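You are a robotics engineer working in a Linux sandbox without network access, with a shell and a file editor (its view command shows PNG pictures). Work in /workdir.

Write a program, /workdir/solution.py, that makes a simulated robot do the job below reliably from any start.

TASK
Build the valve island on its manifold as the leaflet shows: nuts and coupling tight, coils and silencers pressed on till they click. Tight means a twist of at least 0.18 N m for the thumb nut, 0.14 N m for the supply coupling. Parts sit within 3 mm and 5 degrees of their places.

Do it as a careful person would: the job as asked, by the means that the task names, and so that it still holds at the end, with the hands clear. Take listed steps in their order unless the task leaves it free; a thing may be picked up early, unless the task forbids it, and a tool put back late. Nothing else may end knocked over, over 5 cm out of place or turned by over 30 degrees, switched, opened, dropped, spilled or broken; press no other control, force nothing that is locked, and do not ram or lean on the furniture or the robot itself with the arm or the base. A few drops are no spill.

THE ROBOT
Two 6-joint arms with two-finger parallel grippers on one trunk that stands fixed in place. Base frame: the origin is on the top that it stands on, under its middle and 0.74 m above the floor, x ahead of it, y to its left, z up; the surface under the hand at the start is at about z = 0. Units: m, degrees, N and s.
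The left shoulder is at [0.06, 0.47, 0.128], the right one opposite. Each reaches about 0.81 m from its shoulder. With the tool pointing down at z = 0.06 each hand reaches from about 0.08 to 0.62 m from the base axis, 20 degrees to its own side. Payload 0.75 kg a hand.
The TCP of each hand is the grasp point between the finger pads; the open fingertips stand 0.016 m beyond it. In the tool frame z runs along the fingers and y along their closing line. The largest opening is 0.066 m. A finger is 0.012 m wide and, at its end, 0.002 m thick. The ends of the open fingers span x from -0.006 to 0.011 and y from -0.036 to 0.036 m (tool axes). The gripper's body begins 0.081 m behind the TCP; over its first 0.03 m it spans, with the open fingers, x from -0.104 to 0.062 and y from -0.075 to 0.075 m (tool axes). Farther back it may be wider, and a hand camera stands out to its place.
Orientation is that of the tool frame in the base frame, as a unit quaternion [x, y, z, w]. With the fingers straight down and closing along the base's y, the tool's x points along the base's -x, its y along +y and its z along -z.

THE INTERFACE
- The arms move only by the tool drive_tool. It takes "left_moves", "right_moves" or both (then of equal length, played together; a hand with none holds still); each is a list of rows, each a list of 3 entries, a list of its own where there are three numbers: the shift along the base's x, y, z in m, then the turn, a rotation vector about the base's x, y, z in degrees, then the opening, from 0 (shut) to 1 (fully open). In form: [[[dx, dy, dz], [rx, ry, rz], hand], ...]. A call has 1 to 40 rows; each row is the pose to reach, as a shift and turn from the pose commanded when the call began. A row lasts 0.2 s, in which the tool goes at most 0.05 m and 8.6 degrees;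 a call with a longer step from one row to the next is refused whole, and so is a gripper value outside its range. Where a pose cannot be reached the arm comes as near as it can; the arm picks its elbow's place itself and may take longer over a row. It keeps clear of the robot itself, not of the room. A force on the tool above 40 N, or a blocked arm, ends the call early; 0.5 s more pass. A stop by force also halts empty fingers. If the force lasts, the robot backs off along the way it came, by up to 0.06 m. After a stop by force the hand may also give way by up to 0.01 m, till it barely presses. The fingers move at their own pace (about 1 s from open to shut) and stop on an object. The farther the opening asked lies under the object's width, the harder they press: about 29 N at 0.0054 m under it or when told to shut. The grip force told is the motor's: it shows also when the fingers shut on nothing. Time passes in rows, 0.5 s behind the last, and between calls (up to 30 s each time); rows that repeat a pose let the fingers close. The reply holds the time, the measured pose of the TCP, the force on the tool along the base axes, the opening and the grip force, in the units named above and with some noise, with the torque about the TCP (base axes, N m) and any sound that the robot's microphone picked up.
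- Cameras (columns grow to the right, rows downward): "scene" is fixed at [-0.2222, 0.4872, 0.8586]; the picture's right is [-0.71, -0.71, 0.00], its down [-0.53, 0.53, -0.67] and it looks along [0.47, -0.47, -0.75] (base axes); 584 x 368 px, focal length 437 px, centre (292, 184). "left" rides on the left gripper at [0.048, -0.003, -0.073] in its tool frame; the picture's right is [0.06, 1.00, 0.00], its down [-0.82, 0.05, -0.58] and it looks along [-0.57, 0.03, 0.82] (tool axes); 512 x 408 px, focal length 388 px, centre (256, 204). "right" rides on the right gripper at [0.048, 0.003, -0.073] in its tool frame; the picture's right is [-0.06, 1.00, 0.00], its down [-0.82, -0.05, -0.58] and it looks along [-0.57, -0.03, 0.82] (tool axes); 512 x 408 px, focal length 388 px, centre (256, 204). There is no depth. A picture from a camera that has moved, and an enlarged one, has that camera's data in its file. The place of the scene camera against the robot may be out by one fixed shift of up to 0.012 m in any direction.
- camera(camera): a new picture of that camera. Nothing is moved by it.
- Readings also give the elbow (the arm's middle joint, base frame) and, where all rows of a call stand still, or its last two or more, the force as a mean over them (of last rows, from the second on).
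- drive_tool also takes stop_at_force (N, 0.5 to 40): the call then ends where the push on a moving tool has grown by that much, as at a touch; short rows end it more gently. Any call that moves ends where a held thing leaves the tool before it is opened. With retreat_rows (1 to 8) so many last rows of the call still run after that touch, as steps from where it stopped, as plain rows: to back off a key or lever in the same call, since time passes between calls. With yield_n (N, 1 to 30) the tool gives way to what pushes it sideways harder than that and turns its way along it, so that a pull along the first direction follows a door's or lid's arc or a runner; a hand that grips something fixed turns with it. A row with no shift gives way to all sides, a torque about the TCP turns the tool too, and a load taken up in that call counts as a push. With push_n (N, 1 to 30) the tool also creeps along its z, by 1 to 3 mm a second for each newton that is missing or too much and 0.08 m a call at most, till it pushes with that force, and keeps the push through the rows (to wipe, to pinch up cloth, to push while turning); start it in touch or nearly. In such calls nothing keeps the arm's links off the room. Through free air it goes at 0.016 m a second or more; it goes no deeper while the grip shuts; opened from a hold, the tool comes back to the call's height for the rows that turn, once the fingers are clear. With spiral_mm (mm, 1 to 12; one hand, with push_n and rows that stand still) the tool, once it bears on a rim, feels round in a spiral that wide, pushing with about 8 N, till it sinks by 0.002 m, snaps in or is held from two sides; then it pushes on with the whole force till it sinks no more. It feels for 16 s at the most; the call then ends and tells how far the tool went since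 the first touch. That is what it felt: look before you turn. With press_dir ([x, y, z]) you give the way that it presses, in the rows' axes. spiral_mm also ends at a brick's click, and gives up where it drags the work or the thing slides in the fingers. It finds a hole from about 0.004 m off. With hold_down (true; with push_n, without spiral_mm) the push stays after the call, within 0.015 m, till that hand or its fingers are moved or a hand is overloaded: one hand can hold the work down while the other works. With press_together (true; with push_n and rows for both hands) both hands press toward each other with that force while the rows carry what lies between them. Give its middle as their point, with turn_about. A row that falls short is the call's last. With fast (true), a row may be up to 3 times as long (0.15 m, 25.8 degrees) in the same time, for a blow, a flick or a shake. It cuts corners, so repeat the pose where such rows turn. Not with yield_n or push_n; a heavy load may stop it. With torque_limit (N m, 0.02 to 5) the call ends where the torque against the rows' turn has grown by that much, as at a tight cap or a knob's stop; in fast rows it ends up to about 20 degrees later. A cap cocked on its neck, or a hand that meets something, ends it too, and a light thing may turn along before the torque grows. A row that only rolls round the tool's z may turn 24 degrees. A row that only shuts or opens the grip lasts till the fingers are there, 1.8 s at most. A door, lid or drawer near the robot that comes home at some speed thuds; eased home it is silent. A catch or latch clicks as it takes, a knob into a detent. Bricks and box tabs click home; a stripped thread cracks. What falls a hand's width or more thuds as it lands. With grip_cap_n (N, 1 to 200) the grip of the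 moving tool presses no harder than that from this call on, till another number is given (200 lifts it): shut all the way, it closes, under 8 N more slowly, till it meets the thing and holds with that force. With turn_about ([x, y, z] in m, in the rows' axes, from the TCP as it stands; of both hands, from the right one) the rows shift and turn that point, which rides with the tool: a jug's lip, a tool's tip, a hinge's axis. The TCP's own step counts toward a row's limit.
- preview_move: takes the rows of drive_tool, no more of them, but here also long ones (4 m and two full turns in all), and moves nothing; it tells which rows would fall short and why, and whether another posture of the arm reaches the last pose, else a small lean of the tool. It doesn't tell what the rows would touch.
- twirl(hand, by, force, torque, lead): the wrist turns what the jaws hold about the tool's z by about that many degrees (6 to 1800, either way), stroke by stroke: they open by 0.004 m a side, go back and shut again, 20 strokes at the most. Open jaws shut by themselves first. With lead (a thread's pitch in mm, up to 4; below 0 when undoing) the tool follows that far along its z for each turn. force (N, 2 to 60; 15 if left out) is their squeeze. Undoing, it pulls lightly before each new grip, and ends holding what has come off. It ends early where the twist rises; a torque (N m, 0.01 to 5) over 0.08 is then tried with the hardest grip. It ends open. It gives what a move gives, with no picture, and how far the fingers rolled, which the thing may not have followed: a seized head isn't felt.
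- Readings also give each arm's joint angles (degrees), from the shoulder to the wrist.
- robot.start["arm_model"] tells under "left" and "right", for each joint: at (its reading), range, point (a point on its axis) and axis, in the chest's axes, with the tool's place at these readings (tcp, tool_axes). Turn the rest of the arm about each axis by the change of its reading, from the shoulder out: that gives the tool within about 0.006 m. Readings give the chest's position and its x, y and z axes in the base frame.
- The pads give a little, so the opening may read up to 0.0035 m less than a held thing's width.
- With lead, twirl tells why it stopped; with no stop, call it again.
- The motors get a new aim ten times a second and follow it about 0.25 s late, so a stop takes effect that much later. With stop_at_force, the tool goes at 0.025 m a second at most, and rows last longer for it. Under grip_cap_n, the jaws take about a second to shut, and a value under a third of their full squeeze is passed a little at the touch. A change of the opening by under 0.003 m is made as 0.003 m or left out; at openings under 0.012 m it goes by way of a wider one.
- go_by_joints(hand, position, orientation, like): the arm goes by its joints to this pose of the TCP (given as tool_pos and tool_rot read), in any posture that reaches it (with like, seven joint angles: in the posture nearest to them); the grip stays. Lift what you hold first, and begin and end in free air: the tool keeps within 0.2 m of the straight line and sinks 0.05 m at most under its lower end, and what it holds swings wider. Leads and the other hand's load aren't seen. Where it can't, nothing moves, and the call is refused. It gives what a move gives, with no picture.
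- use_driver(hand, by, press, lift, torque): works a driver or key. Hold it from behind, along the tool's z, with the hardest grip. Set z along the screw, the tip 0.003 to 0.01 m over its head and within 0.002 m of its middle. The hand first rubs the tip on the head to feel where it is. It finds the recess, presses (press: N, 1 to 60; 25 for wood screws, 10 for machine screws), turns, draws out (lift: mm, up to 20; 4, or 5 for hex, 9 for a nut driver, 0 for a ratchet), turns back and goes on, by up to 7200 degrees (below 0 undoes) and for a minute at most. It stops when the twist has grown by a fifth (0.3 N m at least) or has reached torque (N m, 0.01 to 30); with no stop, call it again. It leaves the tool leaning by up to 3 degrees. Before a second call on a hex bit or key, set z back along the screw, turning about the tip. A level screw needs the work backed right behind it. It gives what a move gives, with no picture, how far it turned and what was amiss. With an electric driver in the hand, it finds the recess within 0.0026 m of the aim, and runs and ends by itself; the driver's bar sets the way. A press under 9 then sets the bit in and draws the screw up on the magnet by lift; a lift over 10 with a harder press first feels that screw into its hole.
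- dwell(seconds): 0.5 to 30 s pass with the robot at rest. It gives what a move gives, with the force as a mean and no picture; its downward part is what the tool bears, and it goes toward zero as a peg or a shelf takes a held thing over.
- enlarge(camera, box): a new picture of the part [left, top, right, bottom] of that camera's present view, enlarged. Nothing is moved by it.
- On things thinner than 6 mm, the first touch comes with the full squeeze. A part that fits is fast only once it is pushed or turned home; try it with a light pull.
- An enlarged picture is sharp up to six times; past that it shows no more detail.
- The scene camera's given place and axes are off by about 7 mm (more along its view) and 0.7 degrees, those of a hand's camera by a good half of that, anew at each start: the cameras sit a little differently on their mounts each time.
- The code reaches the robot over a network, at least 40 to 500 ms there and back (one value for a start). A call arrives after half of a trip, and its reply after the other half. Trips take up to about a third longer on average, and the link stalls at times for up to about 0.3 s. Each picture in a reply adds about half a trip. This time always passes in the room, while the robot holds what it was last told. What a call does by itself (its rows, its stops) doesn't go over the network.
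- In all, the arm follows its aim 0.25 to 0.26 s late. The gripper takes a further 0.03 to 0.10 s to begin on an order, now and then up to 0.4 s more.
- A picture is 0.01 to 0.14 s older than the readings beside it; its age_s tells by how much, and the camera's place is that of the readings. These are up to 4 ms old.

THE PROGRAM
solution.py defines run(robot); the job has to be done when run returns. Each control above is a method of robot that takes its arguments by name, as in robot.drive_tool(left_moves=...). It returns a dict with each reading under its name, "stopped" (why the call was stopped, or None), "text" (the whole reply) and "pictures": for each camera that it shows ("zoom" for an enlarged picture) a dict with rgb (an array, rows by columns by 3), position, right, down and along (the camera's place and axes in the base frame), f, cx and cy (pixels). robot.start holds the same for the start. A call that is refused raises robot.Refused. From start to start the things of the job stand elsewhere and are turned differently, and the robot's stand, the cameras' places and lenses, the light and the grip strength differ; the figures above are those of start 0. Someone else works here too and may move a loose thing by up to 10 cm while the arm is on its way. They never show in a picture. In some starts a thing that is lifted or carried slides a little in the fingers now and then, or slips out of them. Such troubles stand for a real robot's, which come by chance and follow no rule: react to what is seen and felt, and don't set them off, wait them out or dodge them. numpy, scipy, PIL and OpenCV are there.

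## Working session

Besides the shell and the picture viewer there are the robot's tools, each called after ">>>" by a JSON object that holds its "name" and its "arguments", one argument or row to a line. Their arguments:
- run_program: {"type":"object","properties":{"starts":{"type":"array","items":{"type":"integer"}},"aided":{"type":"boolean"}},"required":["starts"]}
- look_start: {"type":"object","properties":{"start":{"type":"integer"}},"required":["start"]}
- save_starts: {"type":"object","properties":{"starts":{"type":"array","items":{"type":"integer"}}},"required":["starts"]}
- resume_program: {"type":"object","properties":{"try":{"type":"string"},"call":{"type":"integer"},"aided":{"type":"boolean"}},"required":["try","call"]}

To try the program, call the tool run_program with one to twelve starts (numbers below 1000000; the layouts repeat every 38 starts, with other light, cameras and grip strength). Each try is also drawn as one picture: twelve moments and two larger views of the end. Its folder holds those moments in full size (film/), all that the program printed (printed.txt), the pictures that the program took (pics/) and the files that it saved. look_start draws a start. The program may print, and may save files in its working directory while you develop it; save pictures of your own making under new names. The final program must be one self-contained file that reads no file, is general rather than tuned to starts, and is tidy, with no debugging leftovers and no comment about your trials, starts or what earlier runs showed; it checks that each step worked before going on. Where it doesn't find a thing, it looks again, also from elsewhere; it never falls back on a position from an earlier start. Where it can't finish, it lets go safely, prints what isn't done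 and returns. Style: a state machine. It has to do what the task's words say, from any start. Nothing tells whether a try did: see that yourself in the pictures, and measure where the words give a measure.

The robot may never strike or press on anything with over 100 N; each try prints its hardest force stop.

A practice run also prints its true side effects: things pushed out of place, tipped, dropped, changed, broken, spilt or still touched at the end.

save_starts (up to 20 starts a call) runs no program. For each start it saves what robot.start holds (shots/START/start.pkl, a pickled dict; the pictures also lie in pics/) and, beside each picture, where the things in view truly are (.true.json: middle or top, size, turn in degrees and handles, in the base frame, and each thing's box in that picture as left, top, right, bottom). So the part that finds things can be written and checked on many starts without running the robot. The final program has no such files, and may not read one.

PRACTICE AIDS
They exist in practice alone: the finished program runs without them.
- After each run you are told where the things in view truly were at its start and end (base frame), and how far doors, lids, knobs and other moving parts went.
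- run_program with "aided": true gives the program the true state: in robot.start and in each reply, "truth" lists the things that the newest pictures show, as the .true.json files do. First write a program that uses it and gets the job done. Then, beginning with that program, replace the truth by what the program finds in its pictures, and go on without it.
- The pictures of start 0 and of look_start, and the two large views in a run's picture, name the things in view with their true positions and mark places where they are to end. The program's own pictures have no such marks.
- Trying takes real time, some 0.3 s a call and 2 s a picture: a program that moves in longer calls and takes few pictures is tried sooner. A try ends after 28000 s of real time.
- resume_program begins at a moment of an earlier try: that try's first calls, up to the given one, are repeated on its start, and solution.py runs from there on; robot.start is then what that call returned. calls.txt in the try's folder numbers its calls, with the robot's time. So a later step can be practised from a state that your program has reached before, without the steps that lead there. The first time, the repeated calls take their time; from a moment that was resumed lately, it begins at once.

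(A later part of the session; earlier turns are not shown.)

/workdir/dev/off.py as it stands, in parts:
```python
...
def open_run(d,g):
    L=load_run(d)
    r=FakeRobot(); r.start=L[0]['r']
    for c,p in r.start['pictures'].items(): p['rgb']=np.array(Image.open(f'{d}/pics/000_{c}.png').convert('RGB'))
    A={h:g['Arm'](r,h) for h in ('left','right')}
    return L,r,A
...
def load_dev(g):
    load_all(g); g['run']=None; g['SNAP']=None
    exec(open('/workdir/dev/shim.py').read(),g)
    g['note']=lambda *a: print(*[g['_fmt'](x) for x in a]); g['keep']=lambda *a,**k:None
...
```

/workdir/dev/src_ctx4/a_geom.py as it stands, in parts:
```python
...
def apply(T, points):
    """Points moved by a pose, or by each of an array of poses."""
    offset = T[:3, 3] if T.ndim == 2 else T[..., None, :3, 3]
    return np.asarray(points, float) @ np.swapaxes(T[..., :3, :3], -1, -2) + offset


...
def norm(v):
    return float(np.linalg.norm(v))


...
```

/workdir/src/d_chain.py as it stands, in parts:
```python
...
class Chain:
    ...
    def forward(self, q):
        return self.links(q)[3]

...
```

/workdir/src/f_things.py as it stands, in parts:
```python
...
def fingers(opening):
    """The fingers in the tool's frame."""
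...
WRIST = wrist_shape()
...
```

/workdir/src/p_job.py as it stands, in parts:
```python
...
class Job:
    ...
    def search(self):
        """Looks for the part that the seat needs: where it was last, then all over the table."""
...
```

```bash
cd /workdir/dev && python3 - <<'E'
import pickle,re,numpy as np
O=pickle.load(open('/workdir/runs/029_start4/prev.pkl','rb'))
print(O[0]['reply']); 
seen=set()
for o in O:
    t=o['reply']['text']; k=re.sub(r'[\d.\-]+','',t)[:70]
    if k not in seen and len(seen)<5: seen.add(k); print(o['b'],o['lean'],o['az'],o['roll'],len(o['qs']),t[:420].replace('\n',' | '),'\n')
E
```

```text
{'stopped': None, 'text': "right hand would fall short: row 29, 30, 31, 32, 33, 34, 35 (row 29: the arm would meet the robot's body; short by 0.007 m and 0.0 degrees; no clear posture reaches the last pose from here)", 'right hand would fall short': "row 29, 30, 31, 32, 33, 34, 35 (row 29: the arm would meet the robot's body; short by 0.007 m and 0.0 degrees; no clear posture reaches the last pose from here)", 'truth': [{'name': 'silver air valve', 'centre': [0.333, 0.066, 0.03], 'size': [0.024, 0.054, 0.06], 'yaw': -110.0, 'tilt': 0, 'foot_top_z': [0.0, 0.06]}, {'name': 'red air valve', 'centre': [0.166, -0.024, 0.03], 'size': [0.024, 0.054, 0.06], 'yaw': -30.0, 'tilt': 0, 'foot_top_z': [0.0, 0.06]}, {'name': 'silver air valve', 'centre': [0.352, 0.287, 0.03], 'size': [0.024, 0.054, 0.06], 'yaw': 100.0, 'tilt': 0, 'foot_top_z': [0.0, 0.06]}, {'name': 'blanking block', 'centre': [0.272, 0.149, 0.015], 'size': [0.024, 0.054, 0.03], 'yaw': -22.0, 'tilt': 0, 'foot_top_z': [0.0, 0.03]}, {'name': 'clamp bar', 'centre': [0.052, 0.255, 0.005], 'size': [0.22, 0.016, 0.01], 'yaw': 72.0, 'tilt': 0, 'foot_top_z': [0.0, 0.01]}, {'name': 'thumb nut', 'centre':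 [0.145, 0.162, 0.008], 'size': [0.026, 0.026, 0.015], 'yaw': 160.0, 'tilt': 0, 'foot_top_z': [0.0, 0.015]}, {'name': 'thumb nut', 'centre': [0.154, -0.12, 0.008], 'size': [0.026, 0.026, 0.015], 'yaw': 118.0, 'tilt': 0, 'foot_top_z': [0.0, 0.015]}, {'name': 'solenoid coil', 'centre': [0.239, -0.334, 0.014], 'size': [0.024, 0.041, 0.028], 'yaw': -69.0, 'tilt': 0, 'foot_top_z': [0.0, 0.028]}, {'name': 'solenoid coil', 'centre': [0.407, -0.247, 0.014], 'size': [0.024, 0.041, 0.028], 'yaw': 102.0, 'tilt': 0, 'foot_top_z': [0.0, 0.028]}, {'name': 'solenoid coil', 'centre': [0.232, -0.571, 0.014], 'size': [0.024, 0.041, 0.028], 'yaw': -42.0, 'tilt': 0, 'foot_top_z': [0.0, 0.028]}, {'name': 'exhaust silencer', 'centre': [0.418, -0.068, 0.009], 'size': [0.019, 0.019, 0.039], 'yaw': -129.0, 'tilt': 94, 'foot_top_z': [-0.002, 0.02]}, {'name': 'exhaust silencer', 'centre': [0.201, -0.234, 0.009], 'size': [0.019, 0.019, 0.039], 'yaw': 107.0, 'tilt': 94, 'foot_top_z': [-0.002, 0.02]}, {'name': 'supply coupling', 'centre': [0.336, -0.431, 0.012], 'size': [0.026, 0.024, 0.037], 'yaw': -78.0, 'tilt': 90, 'foot_top_z': [0.0, 0.024]}], 'pictures': {}}
0 0 0 0 24 right hand would fall short: row 29, 30, 31, 32, 33, 34, 35 (row 29: the arm would meet the robot's body; short by 0.007 m and 0.0 degrees; no clear posture reaches the last pose from here) 

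0 0 0 90 24 right hand would fall short: row 26, 27, 28, 29, 30, 31, 32, 33, 34, 35 (row 26: the arm would meet the robot's body; short by 0.01 m and 0.0 degrees; no clear posture reaches the last pose from here) 

0 0 0 270 24 right hand would fall short: row 8, 9, 10, 11, 12, 13, 14, 15, 16, 17, 18, 19, 20, 21, 22, 23, 24, 25, 26, 27, 28, 29, 30, 31, 32, 33, 34, 35 (row 8: joint 6 at its end (1 is at the shoulder); short by 0.016 m and 186.0 degrees; no clear posture reaches the last pose from here) 

0 45 0 0 24 right hand would fall short: row 12, 32, 33, 34, 35 (row 12: joint 6 at its end (1 is at the shoulder); short by 0.015 m and 191.0 degrees; no clear posture reaches the last pose from here) 

0 45 90 180 24 right hand would fall short: row 25, 26, 27, 28, 29, 30, 31, 32, 33, 34, 35 (row 25: the arm would meet the robot's body; short by 0.013 m and 0.0 degrees; no clear posture reaches the last pose from here) 
```

```bash
cd /workdir/dev && cat > t62.py <<'E'
from off import *
import re
load_dev(globals())
L,r,A=open_run('/workdir/runs/029_start4',globals()); arm=A['right']
O=pickle.load(open('/workdir/runs/029_start4/prev.pkl','rb'))
for o in O:
    t=o['reply']['text']
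    if 'joint' in t.split('(')[-1] or 'joint 6' in t: continue
    m=re.search(r'short: row ([\d, ]+) \(row \d+: ([^;]*);',t)
    rows=[int(x) for x in m.group(1).split(',')] if m else []
    k=(min(rows)-12) if rows else len(o['qs'])
    if k<=0: print(o['centre'][1],o['b'],o['lean'],o['az'],o['roll'],'from start',m.group(2)); continue
    q=o['qs'][k-1]; T=arm.chain.forward(q)
    F=apply(T,fingers(33).corners); W=apply(T,WRIST.corners); c=o['centre'][:2]
    dF=np.linalg.norm(F[:,:2]-c,axis=1); dW=np.linalg.norm(W[:,:2]-c,axis=1)
    print(int(o['centre'][1]),o['b'],o['lean'],o['az'],o['roll'],'r',o['r'][k-1],'END' if not rows else m.group(2)[-12:],'F %d z%d'%(dF.min(),F[dF.argmin(),2]),'W %d z%d'%(dW.min(),W[dW.argmin(),2]),'el',int(q[2]))
E
python3 t62.py
```

```text
-470 0 0 0 0 r 140 robot's body F 111 z76 W 77 z114 el 159
-470 0 0 0 90 r 170 robot's body F 127 z77 W 96 z127 el 154
-470 0 45 0 90 r 140 robot's body F 116 z16 W 142 z102 el 135
-470 0 45 90 180 r 180 robot's body F 136 z77 W 110 z90 el 146
-470 0 45 270 0 r 190 robot's body F 146 z80 W 119 z90 el 144
-470 0 45 270 90 r 200 robot's body F 174 z91 W 102 z105 el 143
-470 0 45 270 270 r 170 robot's body F 139 z91 W 114 z77 el 148
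-470 50 0 0 90 r 180 robot's body F 136 z77 W 106 z126 el 152
-470 50 45 0 90 r 150 robot's body F 126 z16 W 152 z102 el 133
-470 50 45 90 180 r 170 robot's body F 127 z77 W 100 z90 el 148
-470 50 45 270 0 r 190 robot's body F 146 z80 W 119 z90 el 144
-470 50 45 270 90 r 190 robot's body F 164 z91 W 93 z105 el 144
-470 100 45 270 90 r 190 robot's body F 164 z91 W 93 z105 el 144
0 -90 0 0 270 r 110 robot's body F 69 z76 W 42 z126 el 114
0.0 -90 45 90 0 from start the arm would meet the robot's body
0.0 -90 45 90 90 from start the arm would meet the robot's body
0 -90 45 270 180 r 110 robot's body F 69 z77 W 51 z90 el 105
0 -50 0 0 0 r 90 robot's body F 62 z76 W 29 z114 el 105
0 -50 45 0 0 r 70 END F 55 z10 W 78 z112 el 127
0 -50 45 0 90 r 90 robot's body F 66 z16 W 93 z102 el 130
0 -50 45 90 90 r 70 END F 40 z91 W 42 z77 el 74
0 -50 45 180 180 r 180 robot's body F 116 z36 W 19 z155 el 97
0 -10 0 0 0 r 90 robot's body F 62 z77 W 29 z114 el 91
0 -10 45 0 0 r 70 END F 55 z10 W 78 z112 el 92
0 -10 45 0 90 r 90 robot's body F 66 z16 W 93 z102 el 91
0 -10 45 180 180 r 170 robot's body F 106 z36 W 29 z155 el 90
0 -10 45 270 0 r 210 he shoulder) F 165 z80 W 138 z90 el 127
0 -10 45 270 90 r 210 he shoulder) F 184 z91 W 110 z105 el 127
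0.0 -10 45 270 180 from start joint 4 at its end (1 is at the shoulder)
0 -10 45 270 270 r 210 he shoulder) F 179 z91 W 152 z77 el 127
```

```bash
cd /workdir; ls; ls src dev | head -150; wc -l src/*; cat build.sh
```

```text
build.sh
dev
pics
runs
shots
solution.py
src
start0
dev:
a.png
acc.py
aid.py
b.png
ba.py
cr.py
e1.py
e10.py
e11.py
e12.py
e13.py
e14.py
e15.py
e16.py
e17.py
e18.py
e2.py
e3.py
e4.py
e5.py
e6.py
e7.py
e8.py
e9.py
ed.py
fingers0.py
hand0.py
hv.py
kin0.py
kin_data.pkl
lg.py
m0.png
m12.png
m24.png
man_groups.pkl
man_groups2.pkl
mm.py
models0.py
models1.py
mont.py
nt.sh
off.py
pp.py
shim.py
slips.py
src_ctx4
stats.py
t1.py
t10.py
t11.py
t12.py
t13.py
t14.py
t15.py
t16.py
t17.py
t18.py
t19.py
t2.py
t20.py
t21.py
t22.py
t23.py
t24.py
t25.py
t26.py
t27.py
t28.py
t29.py
t3.py
t4.py
t5.py
t6.py
t60.py
t61.py
t62.py
t7.py
t8.py
t9.py
util.py
x0.py

src:
a_geom.py
b_shape.py
c_fit.py
d_chain.py
e_arm.py
f_things.py
f_zkinds.py
g_calib.py
h_map.py
i_parts.py
j_plan.py
k_scene.py
l_look.py
m_moves.py
n_hand.py
o_fit.py
p_job.py
    83 src/a_geom.py
   160 src/b_shape.py
   177 src/c_fit.py
    76 src/d_chain.py
   198 src/e_arm.py
   141 src/f_things.py
    64 src/f_zkinds.py
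    85 src/g_calib.py
    98 src/h_map.py
   115 src/i_parts.py
   142 src/j_plan.py
   106 src/k_scene.py
   207 src/l_look.py
    78 src/m_moves.py
   130 src/n_hand.py
   196 src/o_fit.py
   202 src/p_job.py
  2258 total
#!/bin/bash
# usage: build.sh [experiment file] [snapshot.pkl] -> development build
cd /workdir
{ cat $(ls src/*.py) $1
  if [ -n "$2" ]; then python3 -c "
import base64,zlib;print('import base64,zlib,pickle\nSNAP=pickle.loads(zlib.decompress(base64.b64decode(%r)))'%base64.b64encode(zlib.compress(open('$2','rb').read())))"; else echo "SNAP=None"; fi
  cat dev/shim.py; } > solution.py
python3 -c "import ast;ast.parse(open('solution.py').read())"
```

```bash
cd /workdir; cat src/a_geom.py src/b_shape.py src/c_fit.py
```

```text
from functools import lru_cache

import cv2
import numpy as np
from scipy.ndimage import maximum_filter, median_filter
from scipy.optimize import least_squares
from scipy.spatial.transform import Rotation

# ---------------------------------------------------------------------------------------------
# Poses: 4 x 4 matrices. All lengths are in mm, all angles in degrees.
# ---------------------------------------------------------------------------------------------

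X, Y, Z = np.eye(3)
RAD = np.pi / 180


def pose(place=(0, 0, 0), turn=(0, 0, 0)):
    """A pose from a place and a rotation vector (or a rotation matrix)."""
    T = np.eye(4)
    turn = np.asarray(turn, float)
    T[:3, :3] = turn if turn.ndim == 2 else cv2.Rodrigues(turn * RAD)[0]
    T[:3, 3] = place
    return T


def shift(x=0.0, y=0.0, z=0.0):
    return pose((x, y, z))


def spin(axis, angle):
    return pose(turn=np.asarray(axis) * angle)


def inv(T):
    return pose(-T[:3, :3].T @ T[:3, 3], T[:3, :3].T)


def apply(T, points):
    """Points moved by a pose, or by each of an array of poses."""
    offset = T[:3, 3] if T.ndim == 2 else T[..., None, :3, 3]
    return np.asarray(points, float) @ np.swapaxes(T[..., :3, :3], -1, -2) + offset


def turn_of(T):
    return Rotation.from_matrix(T[:3, :3]).as_rotvec(degrees=True)


def twist_of(T):
    return np.r_[T[:3, 3], turn_of(T)]


def from_twist(v):
    return pose(v[:3], v[3:6])


def heading(T, axis=0):
    return np.degrees(np.arctan2(T[1, axis], T[0, axis]))


def wrap(angle, period=360):
    return (angle + period / 2) % period - period / 2


def ramp(value, zero, one):
    return np.clip((value - zero) / (one - zero), 0, 1)


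def norm(v):
    return float(np.linalg.norm(v))


def unit(v):
    return v / (np.linalg.norm(v, axis=-1, keepdims=True) + 1e-12)


def angle_between(a, b):
    return float(np.degrees(np.arccos(np.clip(unit(a) @ unit(b), -1, 1))))


def adjoint(T):
    """Turns a twist in T's own frame into the same motion's twist in the outer frame."""
    R = T[:3, :3]
    return np.block([[R, np.cross(T[:3, 3], R.T).T * RAD], [np.zeros((3, 3)), R]])


# ---------------------------------------------------------------------------------------------
# Shapes: points along the edges of a thing, and convex hulls that hide what is behind them.
# ---------------------------------------------------------------------------------------------

# A surface's look: weights of R, G and B that are higher on it than beside it; and whether
# that sign can be trusted (mirroring metal may be lighter or darker than what is around it).
LOOKS = {
    "black": (-0.33, -0.34, -0.33, 1),
    "white": (0.33, 0.34, 0.33, 1),
    "brass": (0.25, 0.0, -0.95, 1),
    "amber": (0.7, 0.0, -0.7, 1),
    "bore": (-0.7, -0.3, 0.0, 1),
    "blue": (-0.8, -0.2, 0.5, 1),
    "red": (0.6, -0.8, 0.0, 1),
    "metal": (0.33, 0.34, 0.33, 0),
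}


def circle(radius, sides=32, phase=0.0):
    a = np.arange(sides) * 2 * np.pi / sides + phase * RAD
    return radius * np.c_[np.cos(a), np.sin(a)]


def rounded(x0, x1, y0, y1, radius=0.0):
    """Outline of a rectangle, counter-clockwise, with rounded corners."""
    corners = [(x1 - radius, y1 - radius), (x0 + radius, y1 - radius),
               (x0 + radius, y0 + radius), (x1 - radius, y0 + radius)]
    if not radius:
        return np.array(corners, float)
    a = np.linspace(0, np.pi / 2, 6)
    return np.vstack([c + radius * np.c_[np.cos(a + k * np.pi / 2), np.sin(a + k * np.pi / 2)]
                      for k, c in enumerate(corners)])


class Shape:
    """Edge points, each with its tangent, its two faces' normals, its outward way and its look."""

    FIELDS = ("point", "tangent", "face_a", "face_b", "out", "look", "length", "rim", "crease")

    def __init__(self, spacing=1.0):
        self.spacing = spacing
        self.rows = []
        self.spots = []
        self.hulls = []

    def edge(self, p, q, face_a, face_b, out, look, rim, crease):
        if rim or crease:
            count = self.pieces(norm(q - p))
            for s in (np.arange(count) + 0.5) / count:
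                self.rows.append((p + s * (q - p), unit(q - p), face_a, face_b, out, LOOKS[look],
                                  norm(q - p) / count, rim, crease))

    def pieces(self, length):
        return max(1, round(length / self.spacing))

    def loft(self, rings, look, at=np.eye(4), rim=1.0, crease=0.3, foot=1.0):
        """A solid through rings of (outline, height). The weights tell how well its edges show:
        rim against the background, crease between two of its faces, foot for its lowest ring."""
        V = np.array([apply(at, np.c_[outline, np.full(len(outline), z)]) for outline, z in rings])
        nxt = np.roll(V, -1, axis=1)
        up = at[:3, 2]
        N = unit(np.cross(nxt[1:] - V[:-1], V[1:] - nxt[:-1]))
        caps = np.broadcast_to(up, (1,) + N.shape[1:])
        bands = np.concatenate([-caps, N, caps])
        for k in range(len(V)):
            for i in range(V.shape[1]):
                pairs = [(V[k, i], nxt[k, i], bands[k, i], bands[k + 1, i], foot if k == 0 else 1)]
                if k < len(N):
                    pairs.append((V[k, i], V[k + 1, i], N[k, i - 1], N[k, i], 1))
                for p, q, a, b, weight in pairs:
                    self.edge(p, q, a, b, unit(a + b), look, rim * weight, crease * weight * (a @ b < 0.87))
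        for k in range(len(N)):
            if rings[k + 1][1] > rings[k][1]:
                normals = np.vstack([N[k], -up, up])
                self.hull(normals, np.vstack([V[k], V[k + 1]]))
        layers = np.concatenate([V[:1].mean(1, keepdims=True) + 0 * V[:1], V, V[-1:].mean(1, keepdims=True) + 0 * V[:1]])
        for low, high, normals in zip(layers, layers[1:], bands):
            for a, b, c, d, normal in zip(low, np.roll(low, -1, 0), high, np.roll(high, -1, 0), normals):
                self.face(a, b, c, d, normal, look)
        return self

    def face(self, a, b, c, d, normal, look):
        """Spots on the face between the edges a-b and c-d, each with the area it stands for."""
        across, along = (int(max(norm(p), norm(q)) / (5 * self.spacing)) + 1 for p, q in ((b - a, d - c), (c - a, d - b)))
        for s in (np.arange(across) + 0.5) / across:
            for t in (np.arange(along) + 0.5) / along:
                low, high = a + s * (b - a), c + s * (d - c)
                area = norm(np.cross((1 - t) * (b - a) + t * (d - c), high - low)) / (across * along)
                self.spots.append((*(low + t * (high - low)), *normal, area, list(LOOKS).index(look)))

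    def hull(self, normals, corners):
        middle = (corners.max(0) + corners.min(0)) / 2
        self.hulls.append((normals, (corners @ normals.T).max(0), middle,
                           np.linalg.norm(corners - middle, axis=1).max(), corners))

    def prism(self, outline, z0, z1, look, **options):
        return self.loft([(outline, z0), (outline, z1)], look, **options)

    def lathe(self, profile, look, sides=24, **options):
        return self.loft([(circle(r, sides), z) for r, z in profile], look, **options)

    def patch(self, outline, z, look, at=np.eye(4), weight=1.0):
        """A hole or mark on a face that looks along z."""
        V = apply(at, np.c_[outline, np.full(len(outline), z)])
        up = at[:3, 2]
        for p, q in zip(V, np.roll(V, -1, axis=0)):
            self.edge(p, q, up, up, unit(np.cross(q - p, up)), look, 0, weight)
        return self

    def band(self, outline, z, look, at=np.eye(4), weight=1.0):
        """The line round a solid below which it has this look."""
        V = apply(at, np.c_[outline, np.full(len(outline), z)])
        up = at[:3, 2]
        for p, q in zip(V, np.roll(V, -1, axis=0)):
            side = unit(np.cross(q - p, up))
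            self.edge(p, q, side, side, up, look, 0, weight)
        return self

    def done(self):
        for name, column in zip(self.FIELDS, zip(*self.rows)):
            setattr(self, name, np.array(column, float))
        self.corners = np.vstack([h[4] for h in self.hulls])
        self.middle = (self.corners.max(0) + self.corners.min(0)) / 2
        self.radius = np.linalg.norm(self.corners - self.middle, axis=1).max()
        self.spots = np.array(self.spots)
        points = np.vstack([self.corners, self.point, self.spots[:, :3]])
        self.probes = points[np.unique(np.round(points / (3 * self.spacing)), axis=0, return_index=True)[1]]
        return self

    def hides(self, eye, points, margin):
        """Which points (in the shape's frame) the shape, grown by margin, hides from the eye."""
        hidden = np.zeros(len(points), bool)
        rays = points - eye
        ways = unit(rays)
        for normals, offsets, middle, radius, _ in self.hulls:
            to = middle - eye
            near = np.flatnonzero((to @ to - (ways @ to) ** 2 < (radius + abs(margin)) ** 2) & ~hidden)
            if len(near):
                rate = rays[near] @ normals.T
                rate[np.abs(rate) < 1e-9] = 1e-9
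                t = (offsets + margin - normals @ eye) / rate
                enter = np.where(rate < 0, t, 0).max(1)
                leave = np.where(rate > 0, t, 1).min(1)
                hidden[near] = np.maximum(enter, 0) < np.minimum(leave, 1)
        return hidden


def joined(pieces):
    """One shape out of (shape, pose) pieces."""
    whole = Shape()
    for shape, T in pieces:
        R = T[:3, :3].T
        whole.rows += zip(apply(T, shape.point), shape.tangent @ R, shape.face_a @ R, shape.face_b @ R, shape.out @ R,
                          shape.look, shape.length, shape.rim, shape.crease)
        whole.spots += list(np.c_[apply(T, shape.spots[:, :3]), shape.spots[:, 3:6] @ R, shape.spots[:, 6:]])
        for normals, _, _, _, corners in shape.hulls:
            whole.hull(normals @ R, apply(T, corners))
    return whole.done()


# ---------------------------------------------------------------------------------------------
# Pictures, and fitting a shape's pose to the edges in them.
# ---------------------------------------------------------------------------------------------

class View:
    """A picture with its camera's pose (x right, y down, z along) in some frame."""

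    def __init__(self, picture, camera):
        self.rgb = np.asarray(picture["rgb"])
        self.f = float(picture["f"])
        self.centre = np.array([picture["cx"], picture["cy"]], float) - 0.5
        self.size = np.array(self.rgb.shape[1::-1])
        self.camera = camera
        level = np.percentile(self.rgb[::4, ::4].mean(2), 70)
        self.gain = 120 / np.clip(level, 60, 160)
        self.blurs = {}

    def blurred(self, sigma):
        if sigma not in self.blurs:
            self.blurs[sigma] = cv2.GaussianBlur(self.rgb.astype(np.float32) * self.gain, (0, 0), sigma)
        return self.blurs[sigma]

    def project(self, points):
        """Pixels and depths of points."""
        c = apply(inv(self.camera), points)
        depth = c[..., 2]
        return self.centre + self.f * c[..., :2] / np.maximum(depth, 1)[..., None], depth

    def inside(self, pixels, border=0):
        return np.all((pixels >= border) & (pixels <= self.size - 1 - border), axis=-1)

    def rays(self, pixels):
        d = (np.asarray(pixels, float) - self.centre) / self.f
        return np.concatenate([d, np.ones_like(d[..., :1])], -1) @ self.camera[:3, :3].T

    def on_level(self, pixels, z):
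        """Where the rays through these pixels meet the level z."""
        d = self.rays(pixels)
        eye = self.camera[:3, 3]
        return eye + d * ((z - eye[2]) / np.minimum(d[..., 2], -1e-3))[..., None]

    def sample(self, pixels, sigma):
        flat = pixels.astype(np.float32).reshape(len(pixels), -1, 2)
        values = cv2.remap(self.blurred(sigma), flat, None, cv2.INTER_LINEAR, borderMode=cv2.BORDER_REPLICATE)
        return values.reshape(pixels.shape[:-1] + (3,))


class Contour:
    """The edge points of a shape at a pose that a view should show."""

    def __init__(self, shape, T, view, blockers=(), most=700):
        eye = apply(inv(T), view.camera[:3, 3])
        to_eye = unit(eye - shape.point)
        a, b = (np.einsum("ij,ij->i", to_eye, n) for n in (shape.face_a, shape.face_b))
        is_rim = (a > 0) != (b > 0)
        weight = np.where(is_rim, shape.rim, shape.crease * (np.minimum(a, b) > 0.1))
        index = np.flatnonzero(weight > 0)
        pixels, depth = view.project(apply(T, shape.point[index]))
        index = index[view.inside(pixels, 3) & (depth > 20)]
        index = index[~shape.hides(eye, shape.point[index], -0.12)]
        for other, other_pose, margin in blockers:
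            back = inv(other_pose)
            index = index[~other.hides(apply(back, view.camera[:3, 3]), apply(back @ T, shape.point[index]), margin)]
        thinning = max(1.0, len(index) / most)
        index = index[(np.arange(0, len(index) - 0.5, thinning)).astype(int)]
        self.index, self.view = index, view
        self.point = shape.point[index]
        self.pixels, depth = view.project(apply(T, self.point))
        along = (view.project(apply(T, self.point + 0.1 * shape.tangent[index]))[0] - self.pixels) / 0.1
        out = view.project(apply(T, self.point + 0.1 * shape.out[index]))[0] - self.pixels
        self.along = unit(along)
        self.normal = self.along[:, ::-1] * [1, -1]
        self.normal *= np.where(np.einsum("ij,ij->i", self.normal, out) < 0, -1, 1)[:, None]
        self.scale = view.f / depth
        # How many independent pieces of edge each point stands for.
        self.weight = weight[index] * np.minimum(shape.length[index] * thinning * np.linalg.norm(along, axis=1) / 5, 1.5)
        self.look = shape.look[index].copy()
        plain = ~is_rim[index] & (np.einsum("ij,ij->i", shape.face_a[index], shape.face_b[index]) < 0.99)
        self.look[plain] = LOOKS["metal"]

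    def response(self, pixels, sigma):
        """How much like its edge the picture is (0 to 1) at pixels, an array (point, place, 2)."""
        step = self.normal[:, None] * sigma
        drop = self.view.sample(pixels - step, sigma) - self.view.sample(pixels + step, sigma)
        value = np.einsum("ijk,ik->ij", drop, self.look[:, :3])
        value = np.where(self.look[:, 3:] > 0, np.maximum(value, 0), np.abs(value))
        return value / (value + 14)

    def peaks(self, reach, count=3):
        """The strongest edges within reach (mm) along each normal: offsets (pixels) and strengths."""
        span = float(np.clip(reach * np.median(self.scale), 2.5, 60))
        sigma = 1.0 if span < 12 else 1.6 if span < 30 else 2.5
        s = np.arange(-span - sigma, span + 1.01 * sigma, sigma / 2)
        line = self.pixels[:, None] + s[:, None] * self.normal[:, None]
        r = self.response(line, sigma)
        raw = r / (1 - r)
        left, mid, right = raw[:, :-2], raw[:, 1:-1], raw[:, 2:]
        strength = np.where((mid > left) & (mid >= right), r[:, 1:-1], 0)
        fine = (right - left) / (2 * np.maximum(2 * mid - left - right, 1e-6))
        offsets = s[1:-1] + np.clip(fine, -0.5, 0.5) * sigma / 2
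        best = np.argsort(-strength, axis=1)[:, :count]
        return np.take_along_axis(offsets, best, 1), np.take_along_axis(strength, best, 1)

    def jacobian(self, T):
        """Pixels along the normals for a twist of the shape in its own frame."""
        to_camera = inv(self.view.camera) @ T
        c = apply(to_camera, self.point)
        across = np.einsum("ij,ij->i", self.normal, c[:, :2]) / c[:, 2]
        g = (np.c_[self.normal, -across] * (self.view.f / c[:, 2:])) @ to_camera[:3, :3]
        return np.c_[g, np.cross(self.point, g) * RAD]

    def moved(self, T):
        return np.einsum("ij,ij->i", self.view.project(apply(T, self.point))[0] - self.pixels, self.normal)


def match(offsets, strengths, at, width):
    """Each point's likely edge and how sure that is, when it now lies at `at` along its normal."""
    gap = offsets - at[:, None]
    w = strengths ** 2 * np.exp(-0.5 * (gap / width[:, None]) ** 2)
    total = w.sum(1)
    return (w * gap).sum(1) / (total + 1e-9), total / (total + 0.06)


class Fit:
    """A fitted pose, its information matrix (for twists in its own frame) and the share of its
    edges that the pictures bear out."""

    def __init__(self, T, information, quality, amount):
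        self.T, self.information, self.quality, self.amount = T, information, quality, amount


def belief(spread):
    """The information matrix for these standard deviations of a twist."""
    return np.diag(1 / np.asarray(spread, float) ** 2)


def fit(shape, T, views, prior, blockers=(), reaches=(2.5, 1.2, 0.6), start=None):
    """Moves the shape onto the edges in the views. T is expected, with the information `prior`."""
    expected = T
    T = T if start is None else start
    result = Fit(T, np.zeros((6, 6)), 0.0, 0.0)
    for reach in reaches:
        contours = [c for c in (Contour(shape, T, view, blockers) for view in views) if len(c.index) > 3]
        if not contours:
            break
        edges = [c.peaks(reach) for c in contours]
        for narrowing in (0.6, 0.45, 0.33, 0.25, 0.25):
            H, g, found, total = np.zeros((6, 6)), np.zeros(6), 0.0, 0.0
            for c, (offsets, strengths) in zip(contours, edges):
                width = np.maximum(narrowing * reach * c.scale, 0.8)
                gap, sure = match(offsets, strengths, c.moved(T), width)
                J = c.jacobian(T)
                w = c.weight * sure / (1 + (0.12 * c.scale) ** 2)
                H += (J.T * w) @ J
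                g += (J.T * w) @ gap
                found += c.weight @ sure
                total += c.weight.sum()
            T = T @ from_twist(np.linalg.solve(H + prior, g + prior @ twist_of(inv(T) @ expected)))
        result = Fit(T, H, found / total, found)
    return result


def search(shape, T, view, blockers, span, step):
    """Slides the shape across the view, keeping its height: the best pose, and how well it shows."""
    c = Contour(shape, T, view, blockers, most=200)
    if len(c.index) < 10:
        return T, 0.0
    scale = np.median(c.scale)
    offsets = np.arange(-span, span + step / 2, step) * scale
    shifts = np.array(np.meshgrid(offsets, offsets)).reshape(2, -1).T
    response = c.response(c.pixels[:, None] + shifts, max(1.0, round(1.2 * step * scale) / 2))
    scores = (c.weight * np.where(c.look[:, 3] > 0, 1, 0.5)) @ (response - 0.2)
    middle = apply(T, c.point.mean(0))
    place = view.on_level(view.project(middle)[0] + shifts[np.argmax(scores)], middle[2])
    return pose(place - middle) @ T, scores.max()
```

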